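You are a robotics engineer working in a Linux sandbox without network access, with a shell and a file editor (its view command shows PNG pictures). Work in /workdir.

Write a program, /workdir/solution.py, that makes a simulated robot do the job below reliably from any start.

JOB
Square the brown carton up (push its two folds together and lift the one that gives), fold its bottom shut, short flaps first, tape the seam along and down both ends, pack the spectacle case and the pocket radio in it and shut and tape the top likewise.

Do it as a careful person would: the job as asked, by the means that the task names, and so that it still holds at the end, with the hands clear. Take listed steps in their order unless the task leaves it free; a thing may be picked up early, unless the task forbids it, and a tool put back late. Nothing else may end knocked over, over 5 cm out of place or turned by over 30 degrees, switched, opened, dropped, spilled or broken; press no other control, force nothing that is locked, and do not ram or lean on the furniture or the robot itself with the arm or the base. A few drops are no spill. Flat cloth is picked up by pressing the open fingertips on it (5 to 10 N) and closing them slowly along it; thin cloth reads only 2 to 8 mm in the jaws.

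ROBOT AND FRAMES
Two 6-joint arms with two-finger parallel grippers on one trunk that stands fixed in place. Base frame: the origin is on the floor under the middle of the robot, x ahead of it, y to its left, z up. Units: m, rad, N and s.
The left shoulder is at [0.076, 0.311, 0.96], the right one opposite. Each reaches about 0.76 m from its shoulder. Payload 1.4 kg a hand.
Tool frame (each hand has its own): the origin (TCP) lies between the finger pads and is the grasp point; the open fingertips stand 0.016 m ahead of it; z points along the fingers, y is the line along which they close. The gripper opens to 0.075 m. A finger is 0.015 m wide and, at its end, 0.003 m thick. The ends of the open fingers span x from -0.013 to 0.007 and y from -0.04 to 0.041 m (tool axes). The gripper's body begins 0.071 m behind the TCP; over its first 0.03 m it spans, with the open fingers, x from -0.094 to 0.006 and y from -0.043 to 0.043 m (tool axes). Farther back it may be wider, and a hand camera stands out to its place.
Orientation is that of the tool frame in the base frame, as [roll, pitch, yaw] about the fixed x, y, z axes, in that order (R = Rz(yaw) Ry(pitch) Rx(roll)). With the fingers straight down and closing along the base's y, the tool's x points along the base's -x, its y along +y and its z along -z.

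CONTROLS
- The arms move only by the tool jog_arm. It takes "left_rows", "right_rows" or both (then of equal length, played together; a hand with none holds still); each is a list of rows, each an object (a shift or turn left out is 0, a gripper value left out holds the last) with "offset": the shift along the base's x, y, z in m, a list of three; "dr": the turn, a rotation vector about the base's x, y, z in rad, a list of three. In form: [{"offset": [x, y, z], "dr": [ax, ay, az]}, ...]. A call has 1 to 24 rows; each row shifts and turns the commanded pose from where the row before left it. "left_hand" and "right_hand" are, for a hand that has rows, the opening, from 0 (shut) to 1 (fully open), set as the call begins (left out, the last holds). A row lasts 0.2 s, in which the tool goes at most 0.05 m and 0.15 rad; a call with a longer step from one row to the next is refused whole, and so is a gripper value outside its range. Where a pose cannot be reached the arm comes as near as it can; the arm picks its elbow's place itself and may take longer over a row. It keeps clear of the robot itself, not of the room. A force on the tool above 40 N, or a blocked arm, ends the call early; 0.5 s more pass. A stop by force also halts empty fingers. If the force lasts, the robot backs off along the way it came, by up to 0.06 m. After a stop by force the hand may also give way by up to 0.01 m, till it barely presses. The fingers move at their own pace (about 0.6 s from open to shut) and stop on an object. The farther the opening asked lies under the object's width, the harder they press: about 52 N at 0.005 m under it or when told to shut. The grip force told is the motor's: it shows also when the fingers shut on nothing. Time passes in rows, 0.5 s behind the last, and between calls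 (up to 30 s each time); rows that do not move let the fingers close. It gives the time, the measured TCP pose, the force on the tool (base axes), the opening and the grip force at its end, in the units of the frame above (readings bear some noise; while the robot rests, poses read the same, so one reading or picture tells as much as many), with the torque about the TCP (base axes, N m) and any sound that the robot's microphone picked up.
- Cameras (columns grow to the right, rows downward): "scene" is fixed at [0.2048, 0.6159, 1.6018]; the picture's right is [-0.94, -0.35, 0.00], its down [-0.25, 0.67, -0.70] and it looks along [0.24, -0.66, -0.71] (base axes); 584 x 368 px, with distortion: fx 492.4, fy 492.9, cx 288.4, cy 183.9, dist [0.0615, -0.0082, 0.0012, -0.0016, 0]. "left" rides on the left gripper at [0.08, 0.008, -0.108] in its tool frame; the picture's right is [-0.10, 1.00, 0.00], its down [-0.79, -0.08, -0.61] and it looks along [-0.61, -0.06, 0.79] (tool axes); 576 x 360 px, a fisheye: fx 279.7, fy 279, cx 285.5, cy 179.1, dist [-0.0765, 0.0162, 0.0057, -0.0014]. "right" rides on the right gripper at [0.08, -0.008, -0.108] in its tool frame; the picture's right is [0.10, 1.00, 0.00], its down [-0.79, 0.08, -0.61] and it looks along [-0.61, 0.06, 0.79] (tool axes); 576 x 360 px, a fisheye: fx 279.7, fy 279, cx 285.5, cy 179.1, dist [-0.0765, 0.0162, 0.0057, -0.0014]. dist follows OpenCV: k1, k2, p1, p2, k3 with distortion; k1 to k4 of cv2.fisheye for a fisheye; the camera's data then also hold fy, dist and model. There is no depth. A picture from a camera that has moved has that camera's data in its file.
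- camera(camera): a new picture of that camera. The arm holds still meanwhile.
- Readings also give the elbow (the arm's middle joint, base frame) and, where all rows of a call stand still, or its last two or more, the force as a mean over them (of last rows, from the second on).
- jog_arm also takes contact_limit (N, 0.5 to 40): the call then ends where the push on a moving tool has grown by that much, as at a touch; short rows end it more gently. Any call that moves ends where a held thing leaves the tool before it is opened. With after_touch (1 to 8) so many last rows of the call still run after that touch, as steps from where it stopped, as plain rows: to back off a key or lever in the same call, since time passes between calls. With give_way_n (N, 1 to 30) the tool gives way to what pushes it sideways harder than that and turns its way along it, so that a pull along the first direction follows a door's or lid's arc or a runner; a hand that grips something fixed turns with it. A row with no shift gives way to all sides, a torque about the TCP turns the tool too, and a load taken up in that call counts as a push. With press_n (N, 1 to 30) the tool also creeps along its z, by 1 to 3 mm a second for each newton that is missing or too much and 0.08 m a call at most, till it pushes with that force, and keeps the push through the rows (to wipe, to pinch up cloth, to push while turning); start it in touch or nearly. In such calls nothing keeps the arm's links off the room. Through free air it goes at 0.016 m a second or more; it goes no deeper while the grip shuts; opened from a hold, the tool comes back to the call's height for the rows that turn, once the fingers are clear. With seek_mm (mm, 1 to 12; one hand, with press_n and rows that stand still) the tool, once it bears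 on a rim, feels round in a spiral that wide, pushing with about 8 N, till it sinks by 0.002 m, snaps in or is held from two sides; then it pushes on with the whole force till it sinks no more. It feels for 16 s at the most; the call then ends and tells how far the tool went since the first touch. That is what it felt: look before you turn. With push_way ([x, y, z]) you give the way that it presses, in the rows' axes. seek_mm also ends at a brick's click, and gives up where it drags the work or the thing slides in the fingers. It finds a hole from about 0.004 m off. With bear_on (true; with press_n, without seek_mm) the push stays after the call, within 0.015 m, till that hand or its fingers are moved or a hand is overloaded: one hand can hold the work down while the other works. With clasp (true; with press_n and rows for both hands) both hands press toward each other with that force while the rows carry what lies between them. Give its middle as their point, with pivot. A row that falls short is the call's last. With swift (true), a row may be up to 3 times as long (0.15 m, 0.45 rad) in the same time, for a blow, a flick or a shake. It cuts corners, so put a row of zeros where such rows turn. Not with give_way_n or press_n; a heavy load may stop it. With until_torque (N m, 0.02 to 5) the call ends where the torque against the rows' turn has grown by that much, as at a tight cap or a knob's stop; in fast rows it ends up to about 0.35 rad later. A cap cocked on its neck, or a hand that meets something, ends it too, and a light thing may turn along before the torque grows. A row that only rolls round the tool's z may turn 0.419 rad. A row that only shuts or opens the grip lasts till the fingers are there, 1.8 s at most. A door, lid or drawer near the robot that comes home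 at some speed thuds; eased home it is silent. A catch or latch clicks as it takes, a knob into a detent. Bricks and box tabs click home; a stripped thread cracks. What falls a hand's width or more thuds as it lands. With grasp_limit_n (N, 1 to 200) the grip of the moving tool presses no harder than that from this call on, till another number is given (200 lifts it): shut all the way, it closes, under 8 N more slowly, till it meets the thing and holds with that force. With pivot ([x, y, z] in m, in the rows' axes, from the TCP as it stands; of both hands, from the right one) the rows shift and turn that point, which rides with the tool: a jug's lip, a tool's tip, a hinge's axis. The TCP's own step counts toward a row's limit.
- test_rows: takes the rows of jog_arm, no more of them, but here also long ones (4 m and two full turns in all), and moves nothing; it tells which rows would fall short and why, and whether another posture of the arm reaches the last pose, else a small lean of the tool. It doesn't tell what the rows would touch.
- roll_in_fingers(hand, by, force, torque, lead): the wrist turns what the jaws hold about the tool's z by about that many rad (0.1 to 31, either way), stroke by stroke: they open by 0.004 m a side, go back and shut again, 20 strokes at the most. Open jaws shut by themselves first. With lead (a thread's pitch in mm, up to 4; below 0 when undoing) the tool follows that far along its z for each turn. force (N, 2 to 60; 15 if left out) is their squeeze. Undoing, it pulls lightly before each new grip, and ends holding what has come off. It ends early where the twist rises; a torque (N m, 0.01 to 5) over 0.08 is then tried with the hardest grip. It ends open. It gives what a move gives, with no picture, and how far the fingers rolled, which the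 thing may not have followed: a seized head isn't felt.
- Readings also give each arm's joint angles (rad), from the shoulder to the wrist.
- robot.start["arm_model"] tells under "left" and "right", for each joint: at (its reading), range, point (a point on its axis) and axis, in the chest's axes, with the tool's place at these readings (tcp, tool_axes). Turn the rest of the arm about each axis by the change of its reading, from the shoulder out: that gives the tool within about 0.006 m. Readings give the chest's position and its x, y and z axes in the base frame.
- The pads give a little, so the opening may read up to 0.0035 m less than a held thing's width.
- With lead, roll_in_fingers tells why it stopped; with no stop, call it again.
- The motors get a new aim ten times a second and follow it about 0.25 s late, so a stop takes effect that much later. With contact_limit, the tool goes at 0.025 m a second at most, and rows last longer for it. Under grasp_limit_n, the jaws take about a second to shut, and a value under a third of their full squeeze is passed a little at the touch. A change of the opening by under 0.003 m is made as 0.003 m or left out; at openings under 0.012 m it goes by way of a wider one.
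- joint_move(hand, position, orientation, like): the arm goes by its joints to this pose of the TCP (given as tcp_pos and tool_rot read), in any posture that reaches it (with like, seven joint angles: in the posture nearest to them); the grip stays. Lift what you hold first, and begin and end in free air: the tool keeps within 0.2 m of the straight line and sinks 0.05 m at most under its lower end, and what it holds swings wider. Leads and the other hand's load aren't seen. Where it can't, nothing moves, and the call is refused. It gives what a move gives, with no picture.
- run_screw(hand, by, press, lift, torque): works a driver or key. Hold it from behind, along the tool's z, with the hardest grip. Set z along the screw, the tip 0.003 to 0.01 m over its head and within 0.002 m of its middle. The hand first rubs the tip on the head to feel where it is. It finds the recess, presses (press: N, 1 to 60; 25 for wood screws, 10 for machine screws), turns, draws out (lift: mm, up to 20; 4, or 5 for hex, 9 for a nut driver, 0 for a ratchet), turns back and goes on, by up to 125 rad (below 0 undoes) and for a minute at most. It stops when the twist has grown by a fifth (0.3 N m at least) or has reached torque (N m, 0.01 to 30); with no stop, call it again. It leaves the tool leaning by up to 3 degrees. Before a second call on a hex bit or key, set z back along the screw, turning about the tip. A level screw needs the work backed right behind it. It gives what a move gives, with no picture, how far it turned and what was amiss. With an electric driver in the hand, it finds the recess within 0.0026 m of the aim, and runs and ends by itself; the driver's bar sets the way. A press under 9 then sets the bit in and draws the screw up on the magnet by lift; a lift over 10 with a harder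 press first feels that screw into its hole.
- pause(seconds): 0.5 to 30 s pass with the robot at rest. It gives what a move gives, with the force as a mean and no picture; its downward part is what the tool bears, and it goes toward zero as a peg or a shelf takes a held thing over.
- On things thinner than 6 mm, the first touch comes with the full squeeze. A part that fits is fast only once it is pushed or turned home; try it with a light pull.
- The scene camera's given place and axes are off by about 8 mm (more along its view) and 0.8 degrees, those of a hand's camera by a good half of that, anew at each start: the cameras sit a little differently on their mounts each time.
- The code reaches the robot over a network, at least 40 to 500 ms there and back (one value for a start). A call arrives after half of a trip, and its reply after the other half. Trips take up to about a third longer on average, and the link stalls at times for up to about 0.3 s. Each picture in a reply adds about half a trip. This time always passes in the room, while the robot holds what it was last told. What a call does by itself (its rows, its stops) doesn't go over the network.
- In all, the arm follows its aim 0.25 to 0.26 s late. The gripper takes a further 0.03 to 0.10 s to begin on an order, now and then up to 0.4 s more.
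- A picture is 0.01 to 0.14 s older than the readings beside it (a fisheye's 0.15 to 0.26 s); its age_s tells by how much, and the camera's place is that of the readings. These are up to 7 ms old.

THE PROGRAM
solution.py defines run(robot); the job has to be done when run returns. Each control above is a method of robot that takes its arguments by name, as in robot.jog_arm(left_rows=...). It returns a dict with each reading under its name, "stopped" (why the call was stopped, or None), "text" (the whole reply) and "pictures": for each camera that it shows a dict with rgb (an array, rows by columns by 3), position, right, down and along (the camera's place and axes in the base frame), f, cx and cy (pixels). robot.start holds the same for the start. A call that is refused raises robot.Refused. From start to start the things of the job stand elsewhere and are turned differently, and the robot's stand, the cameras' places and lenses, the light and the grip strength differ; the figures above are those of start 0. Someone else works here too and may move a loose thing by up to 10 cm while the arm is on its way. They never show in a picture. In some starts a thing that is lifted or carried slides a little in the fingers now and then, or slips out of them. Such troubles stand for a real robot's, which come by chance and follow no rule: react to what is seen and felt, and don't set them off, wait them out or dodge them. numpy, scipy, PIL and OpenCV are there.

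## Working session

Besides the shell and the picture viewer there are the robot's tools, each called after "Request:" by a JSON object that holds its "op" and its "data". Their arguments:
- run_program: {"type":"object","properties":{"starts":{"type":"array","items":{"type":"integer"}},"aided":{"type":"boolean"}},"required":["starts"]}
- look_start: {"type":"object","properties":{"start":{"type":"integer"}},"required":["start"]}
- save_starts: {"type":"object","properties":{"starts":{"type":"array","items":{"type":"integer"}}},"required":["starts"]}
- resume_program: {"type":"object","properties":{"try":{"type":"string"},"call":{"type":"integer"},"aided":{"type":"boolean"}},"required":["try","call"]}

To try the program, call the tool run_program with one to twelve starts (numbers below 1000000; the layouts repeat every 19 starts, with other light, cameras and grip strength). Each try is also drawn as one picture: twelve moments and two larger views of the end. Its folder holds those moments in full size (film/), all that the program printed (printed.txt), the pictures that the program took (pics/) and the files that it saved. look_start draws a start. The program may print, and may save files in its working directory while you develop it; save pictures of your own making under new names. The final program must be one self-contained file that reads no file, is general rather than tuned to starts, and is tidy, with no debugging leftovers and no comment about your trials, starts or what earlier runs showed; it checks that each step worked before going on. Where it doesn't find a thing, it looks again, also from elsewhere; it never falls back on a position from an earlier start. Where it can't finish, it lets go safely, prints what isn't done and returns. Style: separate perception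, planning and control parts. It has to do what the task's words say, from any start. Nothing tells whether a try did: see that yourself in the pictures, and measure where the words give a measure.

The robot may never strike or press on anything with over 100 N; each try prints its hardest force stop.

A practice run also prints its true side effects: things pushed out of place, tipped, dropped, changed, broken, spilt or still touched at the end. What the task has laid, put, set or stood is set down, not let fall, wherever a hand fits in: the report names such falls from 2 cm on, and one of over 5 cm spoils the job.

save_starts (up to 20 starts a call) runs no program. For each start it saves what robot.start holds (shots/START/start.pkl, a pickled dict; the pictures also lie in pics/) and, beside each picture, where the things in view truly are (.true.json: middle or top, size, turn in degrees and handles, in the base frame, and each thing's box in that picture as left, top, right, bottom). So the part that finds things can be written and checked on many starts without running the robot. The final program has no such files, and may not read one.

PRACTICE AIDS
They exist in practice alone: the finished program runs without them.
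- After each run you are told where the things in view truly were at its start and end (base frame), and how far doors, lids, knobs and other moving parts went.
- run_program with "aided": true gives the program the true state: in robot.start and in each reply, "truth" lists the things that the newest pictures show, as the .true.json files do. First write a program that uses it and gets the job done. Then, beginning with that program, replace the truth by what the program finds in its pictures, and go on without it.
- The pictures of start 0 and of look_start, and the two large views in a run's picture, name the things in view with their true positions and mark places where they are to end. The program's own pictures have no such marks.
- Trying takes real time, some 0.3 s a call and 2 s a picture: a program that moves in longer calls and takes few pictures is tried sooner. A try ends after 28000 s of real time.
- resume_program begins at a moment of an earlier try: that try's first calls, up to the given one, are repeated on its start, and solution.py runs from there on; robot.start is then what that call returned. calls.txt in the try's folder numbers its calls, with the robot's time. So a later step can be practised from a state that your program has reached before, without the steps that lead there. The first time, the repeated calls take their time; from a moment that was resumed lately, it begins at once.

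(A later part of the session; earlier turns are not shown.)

```bash
cd /workdir/dev/src; cat 4_perception.py; cat ../c6.py; cat ../tru.py
```

```text
# ======================================================================================================================
# Perception
# ======================================================================================================================
def ramp(value, low, high):
    return np.clip((value - low) / (high - low), 0, 1).astype(np.float32)


class View:
    """A picture, sorted into colours, with its camera. `error` is the shift and turn of the camera from its reading.

    `joints` are those read at the arm that carries the camera, `robot` is spheres round both arms.
    """

    def __init__(self, name, picture, joints, robot, tint):
        self.name, self.lens, self.joints = name, picture, joints
        self.read_place = np.array(picture['position'], float)
        self.read_axes = frame(np.array(picture['along'], float), np.array(picture['right'], float))
        self.error = np.zeros(6)
        red, green, blue = np.moveaxis(np.log(cv2.GaussianBlur(np.float32(picture['rgb']), (0, 0), 0.7) + 4), -1, 0)
        features = np.stack([red - blue, (red + blue) / 2 - green, green], -1)
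        self.tint = self.table_tint(features) if tint is None else tint
        warmth, redness, light = np.moveaxis(features - self.tint, -1, 0)
        is_red, smooth = ramp(redness, 0.1, 0.35), cv2.GaussianBlur(warmth, (0, 0), 1.5)
        brown, blue = ramp(warmth, 0.3, 0.7) * (1 - is_red), ramp(warmth, -0.15, -0.55)
        table = ramp(np.abs(smooth), 0.15, 0.09) * ramp(light, -0.9, -0.6) * (1 - is_red)
        grey = np.clip(1 - table - brown - blue - is_red, 0, 1)
        paper = ramp(smooth, 0.08, 0.16) * ramp(warmth, 0.65, 0.5) * ramp(light, -0.25, 0.05)
        self.colours = {'red': is_red, 'blue': blue, 'brown': brown, 'table': table, 'worktop': table + brown,
                        'tape': ramp(warmth, 1.1, 1.35) * (1 - is_red), 'grey': grey, 'paper': paper,
                        'bright': np.maximum(ramp(warmth, 0.5, 1.0), is_red), 'dark': grey * ramp(light, -0.1, -0.4)}
        rows, columns = np.indices(red.shape)
        within = np.hypot(columns - picture['cx'], rows - picture['cy']) < (278 if name in HANDS else np.inf)
        self.colours['seen'] = cv2.erode(np.float32(within), np.ones((5, 5)), borderValue=0)
        self.colours['clear'] = self.colours['seen'] * (1 - self.shadow_of(robot) * np.float32(grey > 0.4))

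    def shadow_of(self, spheres):
        """Where in the picture the spheres may be, given a wide margin."""
        mask = np.zeros(self.lens['rgb'].shape[:2], np.float32)
        rays, radii = spheres[:, :3] - self.read_place, 1.35 * spheres[:, 3] + 0.01
        ahead = (norm(rays) > radii + 0.04) & (unit(rays) @ self.read_axes[:, 2] > 0.35)
        sizes = 1.15 * self.lens['f'] * radii / norm(rays)
        for (column, row), size in zip(self.project(spheres[ahead, :3]), sizes[ahead]):
            cv2.circle(mask, (int(column), int(row)), int(size), 1, -1)
        return mask

    def table_tint(self, features):
        """The features of the table top: of the cooler part of what is seen in front of the robot."""
        x, y = np.meshgrid(np.linspace(0.36, 0.7, 40), np.linspace(-0.7, 0.3, 90))
        seen = sample(features, self.project(np.stack([x, y, 0 * x + TABLE], -1))).reshape(-1, 3)
        seen = seen[(seen[:, 2] > np.log(50)) & (seen[:, 0] > -0.5)]
        return np.median(seen[seen[:, 0] < np.percentile(seen[:, 0], 8) + 0.08], 0)

    @property
    def place(self):
        return self.read_place + self.error[:3]

    def project(self, points, error=None):
        error = self.error if error is None else error
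        ray = (points - self.read_place - error[:3]) @ (turned(error[3:]) @ self.read_axes)
        k, off = self.lens['dist'], norm(ray[..., :2]) + 1e-9
        if self.lens['model'] == 'fisheye':
            angle = np.arctan2(off, ray[..., 2])
            flat = ray[..., :2] * (angle * np.polyval([*k[3::-1], 1], angle ** 2) / off)[..., None]
        else:
            flat = ray[..., :2] / np.maximum(ray[..., 2:], 0.01)
            square = (flat ** 2).sum(-1, keepdims=True)
            decentring = np.array([k[3], k[2]])
            flat = flat * (np.polyval([k[4], k[1], k[0], 1], square) + 2 * (flat @ decentring)[..., None])
            flat = flat + square * decentring
        return flat * [self.lens['f'], self.lens['fy']] + [self.lens['cx'], self.lens['cy']]

    def shade(self, colour, pixels):
        return sample(self.colours[colour], pixels)

    def hits(self, points, boxes, share=np.inf):
        """Whether the rays toward the points meet a box, within that share of the way to the points."""
        hit = np.zeros(points.shape[:-1], bool)
        for box in boxes:
            start, way = (self.place - box.centre) @ box.axes, (points - self.place) @ box.axes + 1e-12
            a, b = (box.half - start) / way, (-box.half - start) / way
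            enter, leave = np.minimum(a, b).max(-1), np.maximum(a, b).min(-1)
            hit |= (enter < leave) & (leave > 0) & (enter < share)
        return hit


def sample(image, pixels):
    pixels = np.asarray(pixels, np.float32)
    flat = np.zeros((-(-pixels.size // 2048) * 1024, 2), np.float32)
    flat[:pixels.size // 2] = pixels.reshape(-1, 2)
    if not len(flat):
        return np.zeros(pixels.shape[:-1] + image.shape[2:])
    values = cv2.remap(image, flat.reshape(-1, 1024, 2), None, cv2.INTER_LINEAR).reshape(len(flat), -1)
    return values[:pixels.size // 2].reshape(pixels.shape[:-1] + image.shape[2:])


def core_of(thing):
    """The boxes that give the thing's shape when they are padded by its rounding."""
    return [Box(box.centre, box.axes, box.half - thing.rounding) for box in thing.parts()]


def edge_marks(boxes):
    """Points along the boxes' edges, as the number of the box, the place in it (-1 to 1) and the edge's axis."""
    marks = []
    for number, box in enumerate(boxes):
        for axis in range(3):
            count = int(box.half[axis] / 0.004)
            for a, b in ((-1, -1), (-1, 1), (1, -1), (1, 1)):
                marks += [(number, *np.roll([(2 * i + 1) / count - 1, a, b], axis), axis) for i in range(count)]
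    marks = np.array(marks)
    return marks[:, 0].astype(int), marks[:, 1:4], marks[:, 4].astype(int)


def mark_points(boxes, numbers, places):
    centres, axes, halves = (np.array(part)[numbers] for part in zip(*boxes))
    return centres + np.einsum('nij,nj->ni', axes, halves * places)


Match = namedtuple('Match', 'marks normals pixels sought')


def match_outline(view, thing, marks, screens, reach):
    """Seeks the thing's outline within `reach` pixels of where the model puts it; the boxes `screens` may hide it."""
    boxes, (numbers, places, edges) = core_of(thing), marks
    points = mark_points(boxes, numbers, places)
    ways = np.array([box.axes for box in boxes])[numbers, :, edges]
    aside = unit(np.cross(ways, points - view.place)) * norm(points - view.place)[:, None] / view.lens['f']
    aside *= np.where(view.hits(points + 0.3 * aside, boxes), -1, 1)[:, None]
    hit = view.hits(points + np.array([0.3, 2.5, 6, -2.0])[:, None, None] * aside, boxes)
    core, points = view.project(points), points + thing.rounding * unit(aside)
    pixels = view.project(points)
    chosen = np.flatnonzero(~hit[:3].any(0) & hit[3] & (view.shade('seen', pixels) > 0.5))
    chosen = chosen[~view.hits(points[chosen] + 3 * aside[chosen], screens, 0.98)]
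    points, pixels, aside = points[chosen], pixels[chosen], aside[chosen]
    normals = unit(view.project(points + 0.001 * ways[chosen]) - pixels) @ np.array([[0, 1.0], [-1, 0]])
    normals *= np.sign(((view.project(points + aside) - pixels) * normals).sum(-1))[:, None]
    steps = np.arange(-reach - 3, reach + 4)
    profile = view.shade(thing.colour, pixels[:, None] + steps[:, None] * normals[:, None])
    windows = np.lib.stride_tricks.sliding_window_view(profile, 7, axis=1)
    fall = windows @ np.array([1, 1, 1, 0, -1, -1, -1]) / 3
    best = np.argmax(fall - 0.25 * np.abs(steps[3:-3]) / reach, axis=1)
    window, fall = windows[np.arange(len(best)), best], fall[np.arange(len(best)), best]
    drops = np.maximum(-np.diff(window), 0) + 1e-6
    offset = best - reach + drops @ np.arange(-2.5, 3) / drops.sum(-1)
    found = pixels + offset[:, None] * normals
    beyond = found + 4 * normals
    clear = view.shade('clear', beyond) > 0.5
    good = (fall > 0.45) & clear
    return Match(chosen[good], normals[good], (found - pixels + core[chosen])[good], clear.sum())


def mount_shift(hand, views):
    """How far the hand's camera sits off its nominal place, in the tool frame, told by where it sees the open tips."""
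    place, axes = camera_mount(hand)
    view, dark = views[0], np.min([view.colours['dark'] for view in views], 0)
    wedge = np.array([(0.002, 0.001, 0.016), (0.002, 0.003, 0.016), (-0.012, 0.004, 0.016), (0.004, 0.001, -0.01),
                      (-0.036, 0.001, -0.01), (-0.036, 0.01, -0.01), (0.004, 0.01, -0.01)])

    def pixels(points, shift=ZERO):
        return view.project(view.place + (points - place - shift) @ axes @ view.read_axes.T)

    slopes, offsets = [np.eye(3) / 0.004], [ZERO]
    for side in (-1, 1):
        finger = (wedge + [0, OPEN / 2, 0]) * [1, side, 1]
        left, top = np.round(pixels(finger[0])).astype(int) - [16, 10]
        outline = cv2.convexHull(np.round((pixels(finger) - [left, top]) * 16).astype(np.int32))
        pattern = cv2.fillConvexPoly(np.zeros((36, 33), np.uint8), outline, 255, cv2.LINE_AA, 4).astype(np.float32)
        likeness = cv2.matchTemplate(dark[top - 24:top + 60, left - 26:left + 59], pattern, cv2.TM_CCOEFF_NORMED)
        _, best, _, found = cv2.minMaxLoc(likeness)
        if 0.8 < best < 0.995:
            slopes.append(np.array([pixels(finger[0], step) - pixels(finger[0]) for step in np.eye(3) / 1e3]).T * 1e3)
            offsets.append(np.subtract(found, [26, 24]))
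    return np.linalg.lstsq(np.vstack(slopes), np.concatenate(offsets), rcond=None)[0]


def likeness(views, probes, poses):
    """For rows of x, y and yaw: how well the probes show their colours, from -0.5 to 1, summed over the views."""
    total = 0
    for points, colour in probes:
        world = points @ np.swapaxes(yawed(poses[:, 2]), 1, 2) + (poses * [1, 1, 0])[:, None]
        for view in views:
            pixels = view.project(world)
            total = total + (1.5 * view.shade(colour, pixels) - 0.5 * view.shade('clear', pixels)).sum(-1)
    return total / sum(len(points) for points, _ in probes)


def search(views, thing, spread):
    """Where about the views show the thing, given the spread of its x, y and yaw; and how well they show it there."""
    probes, start = thing.probes(), np.array([thing.x, thing.y, thing.yaw])
    poses = start + np.array(spread) * np.random.default_rng(0).uniform(-1, 1, (int(300 + 2e4 * spread[0]), 3))
    poses[0] = start
    scores = likeness(views, probes, poses)
    tops = [maximise(lambda p: likeness(views, probes, p), poses[k], [0.02, 0.02, 12], 48, 6)
            for k in np.argsort(-scores)[:3]]
    score, pose = max(tops, key=lambda top: top[0])
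    return (thing.at(pose, pose[2]), score) if score > 1.04 * scores[0] + 0.02 else (thing, scores[0])


def align(view, things):
    """Turns a camera that is not calibrated yet until it roughly sees the things where they are."""
    start = view.error.copy()

    def score(turn):
        view.error = start + np.r_[ZERO, turn]
        return sum(likeness([view], probes, pose)[0] for probes, pose in placed_probes) - 5 * turn @ turn

    placed_probes = [(thing.probes(), np.array([[thing.x, thing.y, thing.yaw]])) for thing in things]
    score(maximise(lambda turns: np.array([score(turn) for turn in turns]), ZERO, [0.035] * 3, 40, 5)[1])


def front_edge(views):
    """The x at which the table's colour begins."""
    xs = np.arange(0.12, 0.5, 0.004)
    points = lattice(xs, np.linspace(-0.5, 0.1, 40), TABLE).reshape(len(xs), -1, 3)
    cover = sum(view.shade('worktop', view.project(points)).mean(1) for view in views)
    return xs[4 + np.argmax(np.convolve(cover, [1, 1, 1, 1, 0, -1, -1, -1, -1], 'valid'))]


Sighting = namedtuple('Sighting', 'thing agreement doubt')


class Calibration:
    """What the pictures have told of the errors of the readings.

    The state holds, for each arm, the offsets of its six joints and a shift, then the scene camera's shift and turn.
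    """
    ARM_SPREAD = [0.01, 0.02, 0.025, 0.05, 0.03, 0.04, 0.004, 0.004, 0.004]
    SPREAD = np.array(2 * ARM_SPREAD + [0.01] * 3 + [0.012] * 3)
    WOBBLE = np.array([0.002] * 3 + [0.007] * 3)

    def __init__(self):
        self.state, self.covariance = np.zeros(24), np.diag(self.SPREAD ** 2)
        self.mount = {hand: ZERO for hand in HANDS}

    def offsets(self, hand):
        return np.split(self.state[9 * HANDS.index(hand):][:9], [6])

    def camera_errors(self, view, states):
        if view.name not in HANDS:
            return states[:, 18:]
        arm, own = ARMS[view.name], states[:, 9 * HANDS.index(view.name):]
        (tcp, axes), (true_tcp, true_axes) = arm.pose(view.joints), arm.pose(view.joints + own[:, :6])
        place = true_tcp + own[:, 6:9] + true_axes @ ((view.read_place - tcp) @ axes + self.mount[view.name])
        return np.hstack([place - view.read_place, turn_between(axes, true_axes)])

    def correct(self, view):
        view.error = self.camera_errors(view, self.state[None])[0]
        return view

    def fit(self, views, things, screens, reaches=(10, 7, 5, 3, 3)):
        """Fits things and cameras to the outlines together, and learns from it if they agree. Gives the sightings."""
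        spreads = [self.WOBBLE * (1 if view.name in HANDS else 0.1) for view in views] + [t.leeway for t in things]
        ends = np.cumsum([24] + [len(spread) for spread in spreads])
        slots = [slice(a, b) for a, b in zip(ends, ends[1:])]
        prior = np.diag(np.r_[np.zeros(24), np.concatenate(spreads) ** -2.0])
        prior[:24, :24] = np.linalg.inv(self.covariance)
        marks = [edge_marks(core_of(thing)) for thing in things]
        x = np.zeros(ends[-1])
        for view, slot in zip(views, slots):
            x[slot] = view.error - self.camera_errors(view, self.state[None])[0]
        for reach in reaches:
            fitted = [thing.varied(x[slot]) for thing, slot in zip(things, slots[len(views):])]
            slopes, misses, sizes, owners, sought = self.linearise(views, fitted, marks, screens, slots, x, reach)
            step = 0 * x
            for _ in range(4):
                weights = 1 / (1 + ((misses + slopes @ step) / (reach / 3)) ** 2) / sizes ** 2
                information = slopes.T @ (slopes * weights[:, None]) + prior
                step = -np.linalg.solve(information, slopes.T @ (weights * misses) + prior @ x)
            x, misses = x + step, misses + slopes @ step
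        covariance = np.linalg.inv(information)
        sightings = []
        for number, (thing, slot) in enumerate(zip(things, slots[len(views):])):
            agreement = np.sum((owners == number) & (np.abs(misses) < 1.5 + 0.3 * sizes)) / (sought[number] + 4)
            sightings.append(Sighting(thing.varied(x[slot]), agreement, np.sqrt(np.trace(covariance[slot, slot][:2, :2]))))
        if sightings[0].agreement > 0.7:
            self.state = self.state + x[:24]
            self.covariance = 0.97 * covariance[:24, :24] + 0.03 * np.diag(self.SPREAD ** 2) / 4
        return sightings

    def linearise(self, views, things, marks, screens, slots, x, reach):
        """For all outline points that are found: the slopes of their misses, the misses, their scatter and owners."""
        rows, sought = [], np.zeros(len(things))
        shapes = [[core_of(thing.varied(step * 1e-3)) for step in np.diag(thing.leeway)] for thing in things]
        for view, view_slot in zip(views, slots):
            errors = self.camera_errors(view, self.state + x[:24] + np.vstack([np.zeros(24), 1e-5 * np.eye(24)]))
            view.error = errors[0] + x[view_slot]
            for number, (thing, (numbers, places, _), slot) in enumerate(zip(things, marks, slots[len(views):])):
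                others = screens + [box for other in things if other is not thing for box in other.hull()]
                match = match_outline(view, thing, marks[number], others, reach)
                sought[number] += match.sought

                def miss(boxes, error=0):
                    points = mark_points(boxes, numbers[match.marks], places[match.marks])
                    return ((view.project(points, view.error + error) - match.pixels) * match.normals).sum(-1)

                core = core_of(thing)
                here, slopes = miss(core), np.zeros((len(match.marks), len(x)))
                slopes[:, view_slot] = np.array([miss(core, step) - here for step in 1e-5 * np.eye(6)]).T / 1e-5
                slopes[:, :24] = slopes[:, view_slot] @ (errors[1:] - errors[0]).T / 1e-5
                slopes[:, slot] = np.array([miss(boxes) - here for boxes in shapes[number]]).T * 1e3 / thing.leeway
                size = 2 * np.hypot(0.6, 0.001 * view.lens['f'] / norm(thing.centre - view.place))
                rows.append((slopes, here, 0 * here + size, 0 * here + number))
        return *(np.concatenate(part) for part in zip(*rows)), sought


import sys,pickle,time
for f in ('src/1_geometry.py','src/2_robot.py','src/3_things.py','src/4_perception.py','tru.py'): exec(open(f).read())
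np.set_printoptions(precision=1,suppress=True,linewidth=200); ims=[]
for s in map(int,sys.argv[1:]):
    t0=time.time(); D,T=survey(s); TT=true_things(T); st=pickle.load(open(f'/workdir/shots/{s}/start.pkl','rb')); cal=Calibration(); tint={}
    def view(n,p,rd):
        v=View(n,p,read_joints(rd,n),robot_spheres(rd),tint.get(n)); tint[n]=v.tint; return v
    V=[view(d['name'],d['picture'],d['reading']) for d in D]; V0=[view(n,st['pictures'][n],st) for n in ('left','right','scene')]
    for i,h in enumerate(HANDS): cal.mount[h]=mount_shift(h,[V[3+i],V0[i]])
    W=[cal.correct(v) for v in V[:3]+V0]
    c,sc=search(W,Carton(0.48,-0.2,-90,corner=2),(0.2,0.35,90)); g,sg=search(W,Gun(0.48,-0.45,0),(0.2,0.45,180))
    for v in W:
        if v.name in HANDS: align(v,[c,g])
    S=cal.fit(W,[c,g],[],(14,10,7,5,3,3)); c,g=[x.thing for x in S]; W=[cal.correct(v) for v in W]
    r,sr=search(W,Radio(0.48,0.15,0),(0.2,0.3,90)); k,sk=search(W,Case(r.x,r.y,r.yaw),(0.2,0.2,90))
    S=cal.fit(W,[c,g,r,k],[]); c,g,r,k=[x.thing for x in S]
    t,stt=search(W,Tray((r.x+k.x)/2,(r.y+k.y)/2,k.yaw),(0.06,0.06,30)); l,sl=search(W,Leaflet(0.7,-0.15,-90),(0.18,0.3,40))
    print(s,*[err(x,TT[x.name]) if x.name in TT else '%s?(%.2f %.2f %.0f)'%(x.name,x.x,x.y,x.yaw) for x in (c,g,r,k,t,l)],'front %.3f'%front_edge(W),'\n    scores',*['%.1f'%x for x in (sc,sg,sr,sk,stt,sl)],'agree',*['%.2f/%.1f'%(x.agreement,1000*x.doubt) for x in S],'t %.1f'%(time.time()-t0),1000*cal.mount['left'],1000*cal.mount['right'])
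    I=draw(W[1],[c,g,r,k,t,l])
    for P,col in l.probes():
        for p in W[1].project(P@yawed(l.yaw).T+l.place): cv2.circle(I,tuple(np.round(p).astype(int)),2,(0,0,255),-1)
    ims.append(I); cams=pickle.load(open('/tmp/cams.pkl','rb'))[s]; o=[]
    for i in (3,4,5,6,8,9,10,11):
        v=cal.correct(V[i]); S=cal.fit([v],[c],[b for x in (g,r,k,l) for b in x.hull()]); c2=S[0].thing; c=c2 if S[0].agreement>0.7 else c
        e=np.r_[(c2.place-TT['carton'].place)[:2],0]+np.cross(np.radians(wrap(c2.yaw-TT['carton'].yaw,180))*UP,v.place-c2.place)
        o.append('%s%.1f%s'%(v.name[0],S[0].agreement,(1000*(v.error[:3]-cams[i][4][:3]-e)).round(0)))
    print('    rel',*o,err(c,TT['carton']))
ims+=[0*ims[0]]*(-len(ims)%3)
cv2.imwrite('/workdir/pics/a.png',np.vstack([np.hstack(ims[k:k+3]) for k in range(0,len(ims),3)]))
# dev: truth -> models
def true_things(T):
    o = {}
    if 'brown carton' in T:
        t = T['brown carton']; c = np.array(t['centre']) + 0.075 * heading(t['yaw']); o['carton'] = Carton(c[0], c[1], t['yaw'], corner=2.0)
    if 'red tape gun' in T:
        t = T['red tape gun']; c = np.array(t['centre']) + yawed(t['yaw']) @ [-0.075, -0.018, 0]; o['tape gun'] = Gun(c[0], c[1], t['yaw'])
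    for n, K, add in (('spectacle case', Case, 90), ('pocket radio', Radio, 0), ('lost property tray', Tray, 90)):
        if n in T: t = T[n]; o[K.name] = K(*t['centre'][:2], t['yaw'] + add)
    if 'carton leaflet' in T: t = T['carton leaflet']; c = np.array(t['centre']) - 0.0965 * heading(t['yaw'] + 90); o['leaflet'] = Leaflet(c[0], c[1], t['yaw'])
    return o
def survey(s):
    import pickle, glob, json
    D = pickle.load(open(glob.glob(f'/workdir/runs/05[01]_start{s}/views.pkl')[0], 'rb')); T = {}
    for d in D: T.update({t['name']: t for t in d['truth']})
    return D, T
def robot_spheres(reading):
    S = []
    for h in HANDS:
        q = ARMS[h].solve(np.array(reading[h + '_tcp_pos']), Rotation.from_euler('xyz', reading[h + '_tool_rot']).as_matrix())[0]
        S.append(ARMS[h].spheres(q, hand_spheres(reading[h + '_finger_gap'])))
    S = np.vstack(S)
    return S
def draw(view, things, matches=()):
    I = view.lens['rgb'][..., ::-1].copy()
    for th in things:
        B = th.parts(); m = edge_marks(B)
        for p in view.project(mark_points(B, *m[:2])):
            if abs(p).max() < 2000: cv2.circle(I, tuple(np.round(p).astype(int)), 0, (255, 255, 0))
    for f in matches:
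        for p in f: cv2.circle(I, tuple(np.round(p).astype(int)), 1, (0, 255, 0))
    return I
def read_joints(reading, h):
    return ARMS[h].solve(np.array(reading[h + '_tcp_pos']), Rotation.from_euler('xyz', reading[h + '_tool_rot']).as_matrix())[0] if h in HANDS else None
def err(a, b, period=180): return '%s(%.0f %.0f %.1f)' % (a.name[:4], 1000 * (a.x - b.x), 1000 * (a.y - b.y), wrap(a.yaw - b.yaw, period))
```

```bash
cd /workdir/dev; cat plan.py; cat e11.py; cat lib4.py lib6.py e27.py
```

```text
def fkv(arm, Q):
    def rot(a, i, j):
        M = np.zeros(a.shape + (3, 3)); M[..., 3 - i - j, 3 - i - j] = 1
        M[..., i, i] = M[..., j, j] = np.cos(a); M[..., j, i] = np.sin(a); M[..., i, j] = -M[..., j, i]; return M
    Z = rot(Q[..., 0], 0, 1); R2, R3, R4 = (Z @ rot(Q[..., 1:k].sum(-1), 2, 0) for k in (2, 3, 4))
    el = arm.base + Z[..., 0] * 0.02 + R2[..., 2] * arm.L1; wr = el + R3 @ arm.FORE; w = wr + R4[..., 0] * arm.L3
    R = R4 @ rot(Q[..., 4], 0, 1) @ rot(Q[..., 5], 1, 2) @ arm.R0
    return w + R @ arm.TCP, R, np.stack([w + 0.055 * R4[..., 2], wr, wr * 0.67 + el * 0.33, wr * 0.33 + el * 0.67, el], -2)
def spheres(h, Q, S):
    p, R, links = fkv(ARM[h], Q)
    return np.concatenate([p[..., None, :] + S[:, :3] @ np.swapaxes(R, -1, -2), links], -2), np.r_[S[:, 3], LINK_R]
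def box(lo, hi): return (np.add(lo, hi) / 2, np.eye(3), np.subtract(hi, lo) / 2)
TRUNK = [box((-0.3, -0.42, 0), (0.15, 0.42, 0.89))]
def room(h, Q, S, boxes, other=None):
    X, r = spheres(h, Q, S); d = X[..., 2] - TABLE
    for bx in boxes: d = np.minimum(d, box_dist(X, bx))
    d[..., :-2] = np.minimum(d[..., :-2], box_dist(X[..., :-2, :], TRUNK[0]))
    if other is not None:
        Y, ro = other; D = np.sqrt(np.maximum((X * X).sum(-1)[..., None] - 2 * X @ Y.T + (Y * Y).sum(-1), 0)) - ro
        d = np.minimum(d, D.min(-1) - 0.01)
    return (d - r).min(-1)
def route(h, q0, q1, S, boxes, other, want=0.03):
    rng = np.random.default_rng(0); T = np.linspace(0, 1, 17)[:, None]; W = np.array([0.45, 0.45, 0.35, 0.2, 0.2, 0.08])
    c0, c1 = room(h, np.array([q0, q1]), S, boxes, other)
    def ok(Q):
        need = np.minimum(want, np.minimum(c0 - 0.002 + 0.15 * np.linalg.norm((Q - q0) * W, axis=-1), c1 - 0.002 + 0.15 * np.linalg.norm((Q - q1) * W, axis=-1)))
        return room(h, Q, S, boxes, other) >= need
    def leg(a, V): return ok(a[..., None, :] + (V - a)[..., None, :] * T).all(-1)
    if leg(q0, q1): return [q1]
    A, B = [], []
    for spread in (0.25, 0.4, 0.6, 0.6, 0.8, 0.8):
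        V = np.clip(q0 + (q1 - q0) * rng.random((250, 1)) + spread * rng.normal(size=(250, 6)) * [0.6, 0.8, 0.8, 1, 1, 1], Arm.LO + 0.1, Arm.HI - 0.1)
        V = V[ok(V) & (V[:, 2] > -1.0) & (ikv(ARM[h], *fkv(ARM[h], V)[:2])[1] > 0.05)]; a, b = leg(q0, V), leg(q1, V)
        def far(a, b): return np.linalg.norm((a - b) * W, axis=-1)
        if (a & b).any(): U = V[a & b]; return [U[np.argmin(far(U, q0) + far(U, q1))], q1]
        A += list(V[a]); B += list(V[b])
        if A and B:
            a, b = np.array(A), np.array(B); cost = far(a, q0)[:, None] + far(a[:, None], b) + far(b, q1)
            i, j = np.unravel_index(np.argsort(cost, axis=None)[:150], cost.shape); good = leg(a[i], b[j])
            if good.any(): k = np.argmax(good); return [a[i[k]], b[j[k]], q1]
    return None
def travel(b, h, pose, boxes, gap=None, held=None, **kw):
    o = 'left' if h == 'right' else 'right'; g = max(b.last[h + '_finger_gap'], gap or 0); S = hand_spheres(g)
    if held is not None: S = np.vstack([S, held])
    q0 = ARM[h].ik(*b.cmd[h])[0]; q1, m = ARM[h].ik(*pose)
    way = route(h, q0, q1, S, boxes, spheres(o, ARM[o].ik(*b.pose(o))[0], hand_spheres(b.last[o + '_finger_gap'])))
    if way is None: print('NO ROUTE', h); way = [q1]
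    P = []
    for q in way:
        p, R, _ = fkv(ARM[h], q0 + (q - q0) * np.linspace(0, 1, 11)[:, None])
        n = max(1, int(np.ceil(10.3 * max(rows_needed((p[i], R[i]), (p[i + 1], R[i + 1]), 0.04, 0.13) for i in range(10)))))
        P += list(zip(*fkv(ARM[h], q0 + (q - q0) * np.linspace(0, 1, n + 1)[1:, None])[:2])); q0 = q
    if gap is not None: kw[h + '_hand'] = gap / 0.075
    return b.path(**{h: P}, step=0.048, turn=0.148, **kw)
def things(b):
    B = []
    for n in ('spectacle case', 'pocket radio', 'red tape gun', 'lost property tray', 'carton leaflet'):
        t = b.truth.get(n)
        if t and 'centre' in t: B.append((np.array(t['centre']), rz(rad(t['yaw'])), np.array(t['size']) / 2))
    return B
def upright(b):
    T = b.truth; l, r = (np.array(T[f'brown carton {k} wall']['centre']) for k in ('left', 'right')); u = unit((r - l) * [1, 1, 0])
    return (l + r) / 2, np.column_stack([u, np.cross(UP, u), UP])
def flap_point(c, G, k, ang, r=0.056, side=0, lift=0):
    out = np.array(OUT[k], float); short = out[0] != 0; a = rad(ang); d = UP * np.cos(a) - out * np.sin(a); n = out * np.cos(a) + UP * np.sin(a)
    return c + G @ (out * (HL if short else HW) + UP * (HH - 0.004 * short) + d * r + n * (CARD + lift) + side * np.array([not short, short, 0])), G @ n
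def tipat(P, R): return P - R @ np.array([-0.003, 0, 0.016]), R
def rotvs(V): return Rot.from_rotvec(V.reshape(-1, 3)).as_matrix().reshape(V.shape + (3,))
def cem(score, x0, sigma, n=120, rounds=10, seed=0):
    rng = np.random.default_rng(seed); mu, sg = np.array(x0, float), np.array(sigma, float); best = (-9e9, mu)
    for _ in range(rounds):
        X = mu + sg * rng.normal(size=(n, len(mu))); X[0] = best[1]; s = score(X); k = np.argsort(-s)[:n // 8]
        best = (s[k[0]], X[k[0]]); mu, sg = X[k].mean(0), 0.7 * X[k].std(0) + 0.3 * sg
    return best
def fit(h, P, R, boxes, gap=0, want=0.02, tip=(-0.003, 0, 0.016)):
    """P (K,3), R (N,K,3,3): per key, joint margin and clearance scores"""
    m, X, rr = body(h, P - R @ np.array(tip), R, gap); depth = np.r_[0.016 - hand_spheres(gap)[:, 2], np.ones(5)]
    d = np.stack([np.min([box_dist(X[:, k], x) for x in bx] + [X[:, k, :, 2] - TABLE, box_dist(X[:, k], TRUNK[0]) + np.r_[np.zeros(len(rr) - 2), 1, 1]], 0) for k, bx in enumerate(boxes)], 1)
    return m, ((d - rr) / np.minimum(want, 0.25 * depth)).min(-1)
def choose2(h, P, boxes, gap=0, cand=CAND, tip=(-0.003, 0, 0.016), cost=0.15):
    P = np.array(P); K = len(P); T = np.linspace(-1, 1, K)[:, None]
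    ok = np.min([ikv(ARM[h], p - cand @ np.array(tip), cand)[1] for p in P], 0) > -0.1; C = cand[ok]
    m, c = fit(h, P, np.repeat(C[:, None], K, 1), boxes, gap, tip=tip); s = np.minimum(m / 0.35, c); s = s.min(1) + s.mean(1); out = []
    for _ in range(3):
        R0 = C[np.argmax(s)]; s[np.einsum('nij,ij->n', C, R0) > 2.2] = -9
        def make(X): return rotvs(X[:, None, 3:] * T) @ rotvs(X[:, None, :3]) @ R0
        def score(X):
            m, c = fit(h, P, make(X), boxes, gap, tip=tip); v = np.minimum(np.minimum(m / 0.35, c), 1.2)
            return v.min(1) + 0.1 * v.mean(1) - cost * np.linalg.norm(X[:, 3:], axis=1)
        v, x = cem(score, np.zeros(6), [0.2] * 3 + [0.12] * 3, n=64, rounds=8); out.append((v, x, R0))
    v, x, R0 = max(out, key=lambda o: o[0])
    def R(t): return rotv(x[3:] * (2 * np.clip(t, 0, 1) - 1)) @ rotv(x[:3]) @ R0
    m, c = fit(h, P, np.array([[R(t) for t in np.linspace(0, 1, K)]]), boxes, gap, tip=tip)
    print('choose', h, 'margin', m[0].round(2), 'clear', c[0].round(1), 'z', R(0)[:, 2].round(2), R(1)[:, 2].round(2), 'x', R(0)[:, 0].round(2), R(1)[:, 0].round(2))
    return R
def track(b, at, AA, per=3, gain=0.8, bias=None, say=None, **kw):
    """at(a) -> {hand: (pose, force)}; integral action in joint space between calls"""
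    bias = bias or {h: np.zeros(6) for h in HANDS}
    for a0, a1 in zip(AA, AA[1:]):
        P = {}
        for a in np.linspace(a0, a1, per + 1)[1:]:
            for h, (pose, F) in at(a).items():
                P.setdefault(h, []).append(ARM[h].chain(ARM[h].ik(*ARM[h].loaded(pose, F))[0] + bias[h])[:2])
        ok = b.path(**P, step=0.02, **kw); o = []
        for h, (pose, F) in at(a1).items():
            m = b.pose(h); e = ARM[h].ik(*pose)[0] - ARM[h].ik(*m)[0]
            bias[h] = np.clip(bias[h] + gain * e, -np.array([4, 4, 4, 10, 10, 10]) / 100, np.array([4, 4, 4, 10, 10, 10]) / 100)
            o += [h[0], (1000 * (m[0] + 0.016 * m[1][:, 2] - pose[0] - 0.016 * pose[1][:, 2])).round(0), b.last[h + '_force']]
        VERB and print('  a=%.2f' % a1, *o)
        if say and a1 in say: tell(b, '%.2f' % a1)
        if not ok: return None
    return bias
VERB = False
def flat(b):
    c = b.truth['brown carton']; C = np.array(c['centre']); C[2] = TABLE; u = head(c['yaw']); return C - 0.11 * u, c['yaw']
def drag(b, A1, y1):
    A0, y0 = flat(b)
    RL, RR = tool(-35, 25), tool(0, 25)
    def at(t, z, F):
        A = A0 + (A1 - A0) * t; u = head(y0 + (y1 - y0) * t)
        return L(tipped(A + 0.06 * u + z * UP, RL), -F * UP), Rr(tipped(A + 0.30 * u + z * UP, RR), -F * UP)
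    b.move(*at(0, 0.06, 0), left_hand=0, right_hand=0); b.go(*at(0, 0.01, 6), step=0.015)
    P = [at(t, 0.01, 6) for t in np.linspace(0, 1, 10)]; b.path([p[0] for p in P], [p[1] for p in P])
    b.go(*at(1, 0.06, 0), step=0.02); tell(b, 'off')

def angle(b):
    r = b.r.camera(camera='scene'); b.note(r)
    a = [180 - t['now'] if 'back' in t['name'] else t['now'] for t in r['truth'] if t['name'].endswith('wall')]
    return a[0] if a else -1

TIP = np.array([[x, y, 0.016] for x in (-0.013, 0.007) for y in (-0.003, 0.003)])
def corner(P, inward, f, xt, yt, off):
    """pose with the tip's lowest corner at P's height and its leading corner over P"""
    hd = np.cos(rad(off)) * f + np.sin(rad(off)) * inward; side = np.cos(rad(off)) * inward - np.sin(rad(off)) * f
    z = -UP * np.cos(rad(xt)) + hd * np.sin(rad(xt)); x = -hd * np.cos(rad(xt)) - UP * np.sin(rad(xt))
    R = frame(z * np.cos(rad(yt)) + side * np.sin(rad(yt)), x=x); T = TIP @ R.T; lead = T[np.argmax(T @ inward + 0.3 * T[:, 2])]
    return P - np.array([lead[0], lead[1], T[:, 2].min()]), R

def sweep(b, at, AA, **kw):
    P = [at(a) for a in AA]; return b.path([p[0] for p in P], [p[1] for p in P], **kw)
def square(b, slide=0.12):
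    A, yaw = flat(b); u = head(yaw); f = np.cross(UP, u); B = A + 0.22 * u
    def fold(a): return B + 0.15 * (np.cos(rad(a)) * u + np.sin(rad(a)) * UP)
    def Lp(d, z, a=0): return corner(A - d * u + z * UP, u, f, 5, np.interp(a, [20, 90], [33, 42]), 10)
    def Rp(d, z, a=0):
        t = np.clip((a - 15) / 30, 0, 1)
        return corner(fold(a) + d * u + (z - 0.005 * min(1, a / 10)) * UP, -u, f, 28 + 4 * t, 15 + 27 * t, 30 * (1 - t))
    b.move(Lp(0.018, 0.03), Rp(0.018, 0.03), left_hand=0, right_hand=0)
    b.go(L(Lp(0.018, 0), -3 * UP), Rr(Rp(0.018, 0), -3 * UP), step=0.012)
    b.go(L(Lp(0.0, 0), 6 * u - 3 * UP), Rr(Rp(0.0, 0), -6 * u - 3 * UP), step=0.008)
    def at(a):
        F = np.interp(a, [0, 12, 25, 45], [20, 20, 11, 6])
        return L(Lp(0, 0, a), F * u - 3 * UP), Rr(Rp(0, 0.002, a), F * unit(A + 0.08 * u - fold(a)))
    b.go(*at(2), step=0.01); sweep(b, at, np.linspace(2, 14, 8)); sweep(b, at, np.linspace(16, 45, 14)); tell(b, '45')
    sweep(b, lambda a: (L(Lp(0, 0, 30), 2 * u - 3 * UP), Rp(0.004 + 0.02 * (45 - a) / 30, 0.002, a)), np.linspace(42, 14, 8))
    def ramp(a, out=0, up=0):
        t = rad(np.interp(a, [12, 95, 125], [28, 0, -5])); R = frame(-UP * np.cos(t) - u * np.sin(t) + 0.3 * f, x=u)
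        return fold(a) + (out + 0.002) * u + (0.0066 + up) * UP - R @ np.array([-0.031, 0, -0.001]), R
    b.go(right=Rp(0.035, 0.03, 14), step=0.02)
    b.move(right=ramp(12, 0.025, 0.01)); b.go(right=ramp(12, 0.02), step=0.01)
    def at2(a, z=0, more=0):
        F = np.interp(a, [12, 45, 90, 110, 125], [8, 4, 3, 1, 0]); V = np.interp(a, [12, 30, 70, 90, 125], [0, 1, 3, 4, 5])
        return L(Lp(np.interp(a, [100, 135], [0, 0.085]), z, a), (F + 1 + more) * u - 3 * (z == 0) * UP), Rr(ramp(a), -F * u - V * UP)
    b.go(*at2(12), step=0.01); sweep(b, at2, np.linspace(14, 88, 20)); tell(b, '88')
    P = []
    for t in range(12):
        A = A + slide * u / 12; B = A + 0.22 * u; P.append(at2(90, 0.01, 2))
    b.path([p[0] for p in P], [p[1] for p in P]); tell(b, 'slid')
    A = A + u * np.dot(b.pose('left')[0] - Lp(0, 0.01, 90)[0], u); B = A + 0.22 * u; print('A', A, flat(b))
    sweep(b, lambda a: at2(a, 0.01), np.linspace(92, 140, 16)); tell(b, 'top'); b.go(left=Lp(0.13, 0.16, 90)); b.note(b.r.pause(seconds=4))
    b.path(right=[Rr(ramp(a), -1 * UP) for a in np.linspace(135, 110, 6)] + [ramp(a, (110 - a) * 0.0007, (110 - a) * 0.0007) for a in np.linspace(106, 70, 8)]); tell(b, 'rest')
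def clasp(c, psi, phi, d, F, gam=58):
    u = head(psi); f = np.cross(UP, u); e = np.cos(rad(phi)) * f - np.sin(rad(phi)) * UP; g = rad(gam)
    RL = frame(np.sin(g) * u + np.cos(g) * e, x=np.sin(g) * e - np.cos(g) * u)
    RR = frame(-0.65 * u + 0.6 * f - 0.55 * UP, x=-f - UP)
    return L(tipped(c - (0.117 + d) * u, RL), F * u), Rr(tipped(c + (0.115 + d) * u, RR), -F * u)
def turn(b, c0, psi0, c1, psi1, F=6):
    pl, pr = clasp(c0, psi0, 40, 0.03, 0)
    b.move(pl, (pr[0] + 0.08 * UP + 0.03 * head(psi0), pr[1]), left_hand=0.8, right_hand=0); b.go(pl, pr, step=0.02)
    b.go(*clasp(c0, psi0, 40, 0, F), step=0.008); tell(b, 'clasped')
    def at(t):
        c = c0 + (c1 - c0) * np.clip(t * 2, 0, 1); c[2] = np.interp(t, [0, 0.3, 0.85, 1], [c0[2], TABLE + 0.165, TABLE + 0.165, c1[2] + 0.02])
        return clasp(c, np.interp(t, [0.05, 0.4], [psi0, psi1]), np.interp(t, [0.25, 0.85], [40, 130]), 0, F)
    sweep(b, at, np.linspace(0, 1, 41)); tell(b, 'turned'); b.show()
    b.go(*clasp(c1 - 0.005 * UP, psi1, 130, 0, F), step=0.008); b.go(*clasp(c1, psi1, 130, 0.03, 0), step=0.008); tell(b, 'set')
def run(robot):
    b = Bot(robot)
    A, y = flat(b); M = A + 0.185 * head(y); M[0] = 0.43; M[1] += 0.015
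    drag(b, M - 0.185 * head(-90), -90)
    square(b)
    A, y = flat(b); c = A + 0.11 * head(y) + 0.078 * UP
    turn(b, c, y, np.array([0.45, -0.14, TABLE + 0.122]), -62)
NONE = np.zeros(3); TIPPT = np.array([-0.003, 0, 0.016]); BIAS_LIM = np.array([4, 4, 4, 10, 10, 10]) / 100
class Aim:
    def __init__(s, p, R, F=NONE, at=TIPPT): s.p, s.R, s.F, s.at = np.asarray(p, float), R, F, np.asarray(at, float)
    def pose(s, d=NONE): return s.p + d - s.R @ s.at, s.R
class Servo:
    def __init__(s, b): s.b = b; s.bias = {h: np.zeros(6) for h in HANDS}; s.load = {}; s.aim = {}
    def command(s, h, a):
        A = ARM[h]; F, T = a.F, NONE
        if h in s.load: W, com = s.load[h]; F = F + W * UP; T = np.cross(a.R @ (com - a.at), W * UP)
        return A.chain(A.ik(*A.loaded(a.pose(), F, a.at, T))[0] + s.bias[h])[:2]
    def point(s, h, at=TIPPT): p, R = s.b.pose(h); return p + R @ at
    def send(s, step=0.02, kw={}, **aims):
        s.ok = s.b.path(**{h: [s.command(h, a) for a in A] for h, A in aims.items()}, step=step, **kw)
        s.aim.update({h: A[-1] for h, A in aims.items()})
        return {h: s.point(h, A[-1].at) - A[-1].p for h, A in aims.items()}
    def learn(s, h, d=NONE, gain=0.7):
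        A = ARM[h]; s.bias[h] = np.clip(s.bias[h] + gain * (A.ik(*s.aim[h].pose(d))[0] - A.ik(*s.b.pose(h))[0]), -BIAS_LIM, BIAS_LIM)
    def to(s, step=0.02, kw={}, **aims):
        e = s.send(step, kw, **aims)
        for h in aims: s.learn(h)
        return e
def hull(c, G, up=0.122, down=0.122): return (c + (up - down) / 2 * UP, G, np.array([0.1133, 0.0783, (up + down) / 2]))
def slide(b, c0, psi0, c1, psi1, F=3):
    def at(t): return c0 + (c1 - c0) * t, rz(rad(psi0 + (psi1 - psi0) * t))
    SG = {'left': -1, 'right': 1}; T = np.linspace(0, 1, 3); R = {}; S = Servo(b)
    for h in HANDS: R[h] = choose2(h, [at(t)[0] + SG[h] * 0.118 * at(t)[1][:, 0] for t in T], [[hull(*at(t))] + things(b) for t in T], cost=0.05)
    def aim(h, t, half, F=0): c, G = at(t); return Aim(c + SG[h] * half * G[:, 0], R[h](t), -SG[h] * F * G[:, 0])
    for h in HANDS: travel(b, h, aim(h, 0, 0.15).pose(), [hull(*at(0))] + things(b), gap=0)
    for half in (0.135, 0.122): S.to(**{h: [aim(h, 0, half)] * 2 for h in HANDS})
    half = 0.116; n = int(np.ceil(max(np.linalg.norm(c1 - c0) / 0.03, abs(psi1 - psi0) / 10))); T = [0, 0, 0] + list(np.linspace(0, 1, n + 1)[1:]) + [1]
    for t0, t1 in zip(T, T[1:]):
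        e = S.send(**{h: [aim(h, t, half, F) for t in np.linspace(t0, t1, 4)[1:]] for h in HANDS}); u = at(t1)[1][:, 0]; d = (e['right'] - e['left']) @ u / 2; half += d
        for h in HANDS: S.learn(h, SG[h] * d * u)
        VERB and print('  slide half %.4f' % half, *[(1000 * e[h] @ at(t1)[1]).round(0) for h in HANDS])
    S.send(**{h: [aim(h, 1, half + d) for d in (0, 0.015, 0.035)] for h in HANDS})
SG = {'left': -1, 'right': 1}
class Clasp:
    def __init__(s, b, at, obst, F=3, start=None):
        """at(t) -> (point on the axle's middle, psi)"""
        s.b, s.at, s.F, s.S, s.half = b, at, F, Servo(b), 0.116; T = np.linspace(0, 1, 4); s.R = {}
        for h in HANDS: s.R[h] = choose2(h, [at(t)[0] + SG[h] * 0.118 * head(at(t)[1]) for t in T], [obst(t) for t in T], cost=0.05)
        for h in HANDS: travel(b, h, s.aim(h, 0, 0.15).pose(), start, gap=0)
        for half in (0.135, 0.122): s.S.to(**{h: [s.aim(h, 0, half)] * 2 for h in HANDS})
        s.t = 0; s.go(0); s.go(0)
    def aim(s, h, t, half, F=0, up=0):
        c, psi = s.at(t); return Aim(c + SG[h] * half * head(psi), s.R[h](t), -SG[h] * F * head(psi) + up * UP)
    def go(s, t1, up=0, n=3):
        e = s.S.send(**{h: [s.aim(h, t, s.half, s.F, up) for t in np.linspace(s.t, t1, n + 1)[1:]] for h in HANDS}); G = rz(rad(s.at(t1)[1])); u = G[:, 0]
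        d = (e['right'] - e['left']) @ u / 2; s.half += d; s.t = t1
        for h in HANDS: s.S.learn(h, SG[h] * d * u)
        VERB and print('  t %.2f half %.4f' % (t1, s.half), *[(1000 * e[h] @ G).round(0) for h in HANDS])
    def release(s): s.S.send(**{h: [s.aim(h, s.t, s.half + d) for d in (0, 0.015, 0.035)] for h in HANDS})
def pitch(b, tag=''):
    S = {}
    for c in ('scene', 'left', 'right'):
        r = b.r.camera(camera=c); b.note(r); S.update({t['name']: t for t in r.get('truth', [])})
        if 'brown carton inside top' in S and 'brown carton' in S: break
    W = {n.split()[2]: np.array(t['centre']) for n, t in S.items() if n.endswith('wall')}
    if 'brown carton' in S: W['front'] = np.array(S['brown carton']['centre'])
    print('  pitch', tag, S.get('brown carton', {}).get('tilt'), {k: v.round(3).tolist() for k, v in W.items()}, S.get('brown carton inside top', {}).get('centre'))
VERB = True
def run(robot):
    b = Bot(robot); tell(b, '', ('scene', 'right')); c = np.array([0.458, -0.136, 0.856]); G = rz(rad(-42))
    b.go(left=(b.cmd['left'][0] + [-0.01, 0.02, 0.03], b.cmd['left'][1]), right=(b.cmd['right'][0] + [0, -0.03, 0.02], b.cmd['right'][1]))
    shut = [(c - 0.036 * UP, G, np.array([0.1133, 0.0783, 0.085]))]
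    p0 = c - 0.035 * G[:, 1] - 0.03 * UP
    def at(t): return p0 + np.array([0.03, 0, 0]) * t + 0.085 * UP * t, -42 - 18 * t
    def obst(t): p, psi = at(t); return [(p, rz(rad(psi)), np.array([0.1133, 0.13, 0.13]))] + things(b)
    C = Clasp(b, at, obst, 3, shut + things(b)); pitch(b)
    for t in (0.2, 0.4, 0.6, 0.8, 1): C.go(t, 0.35); pitch(b)
```

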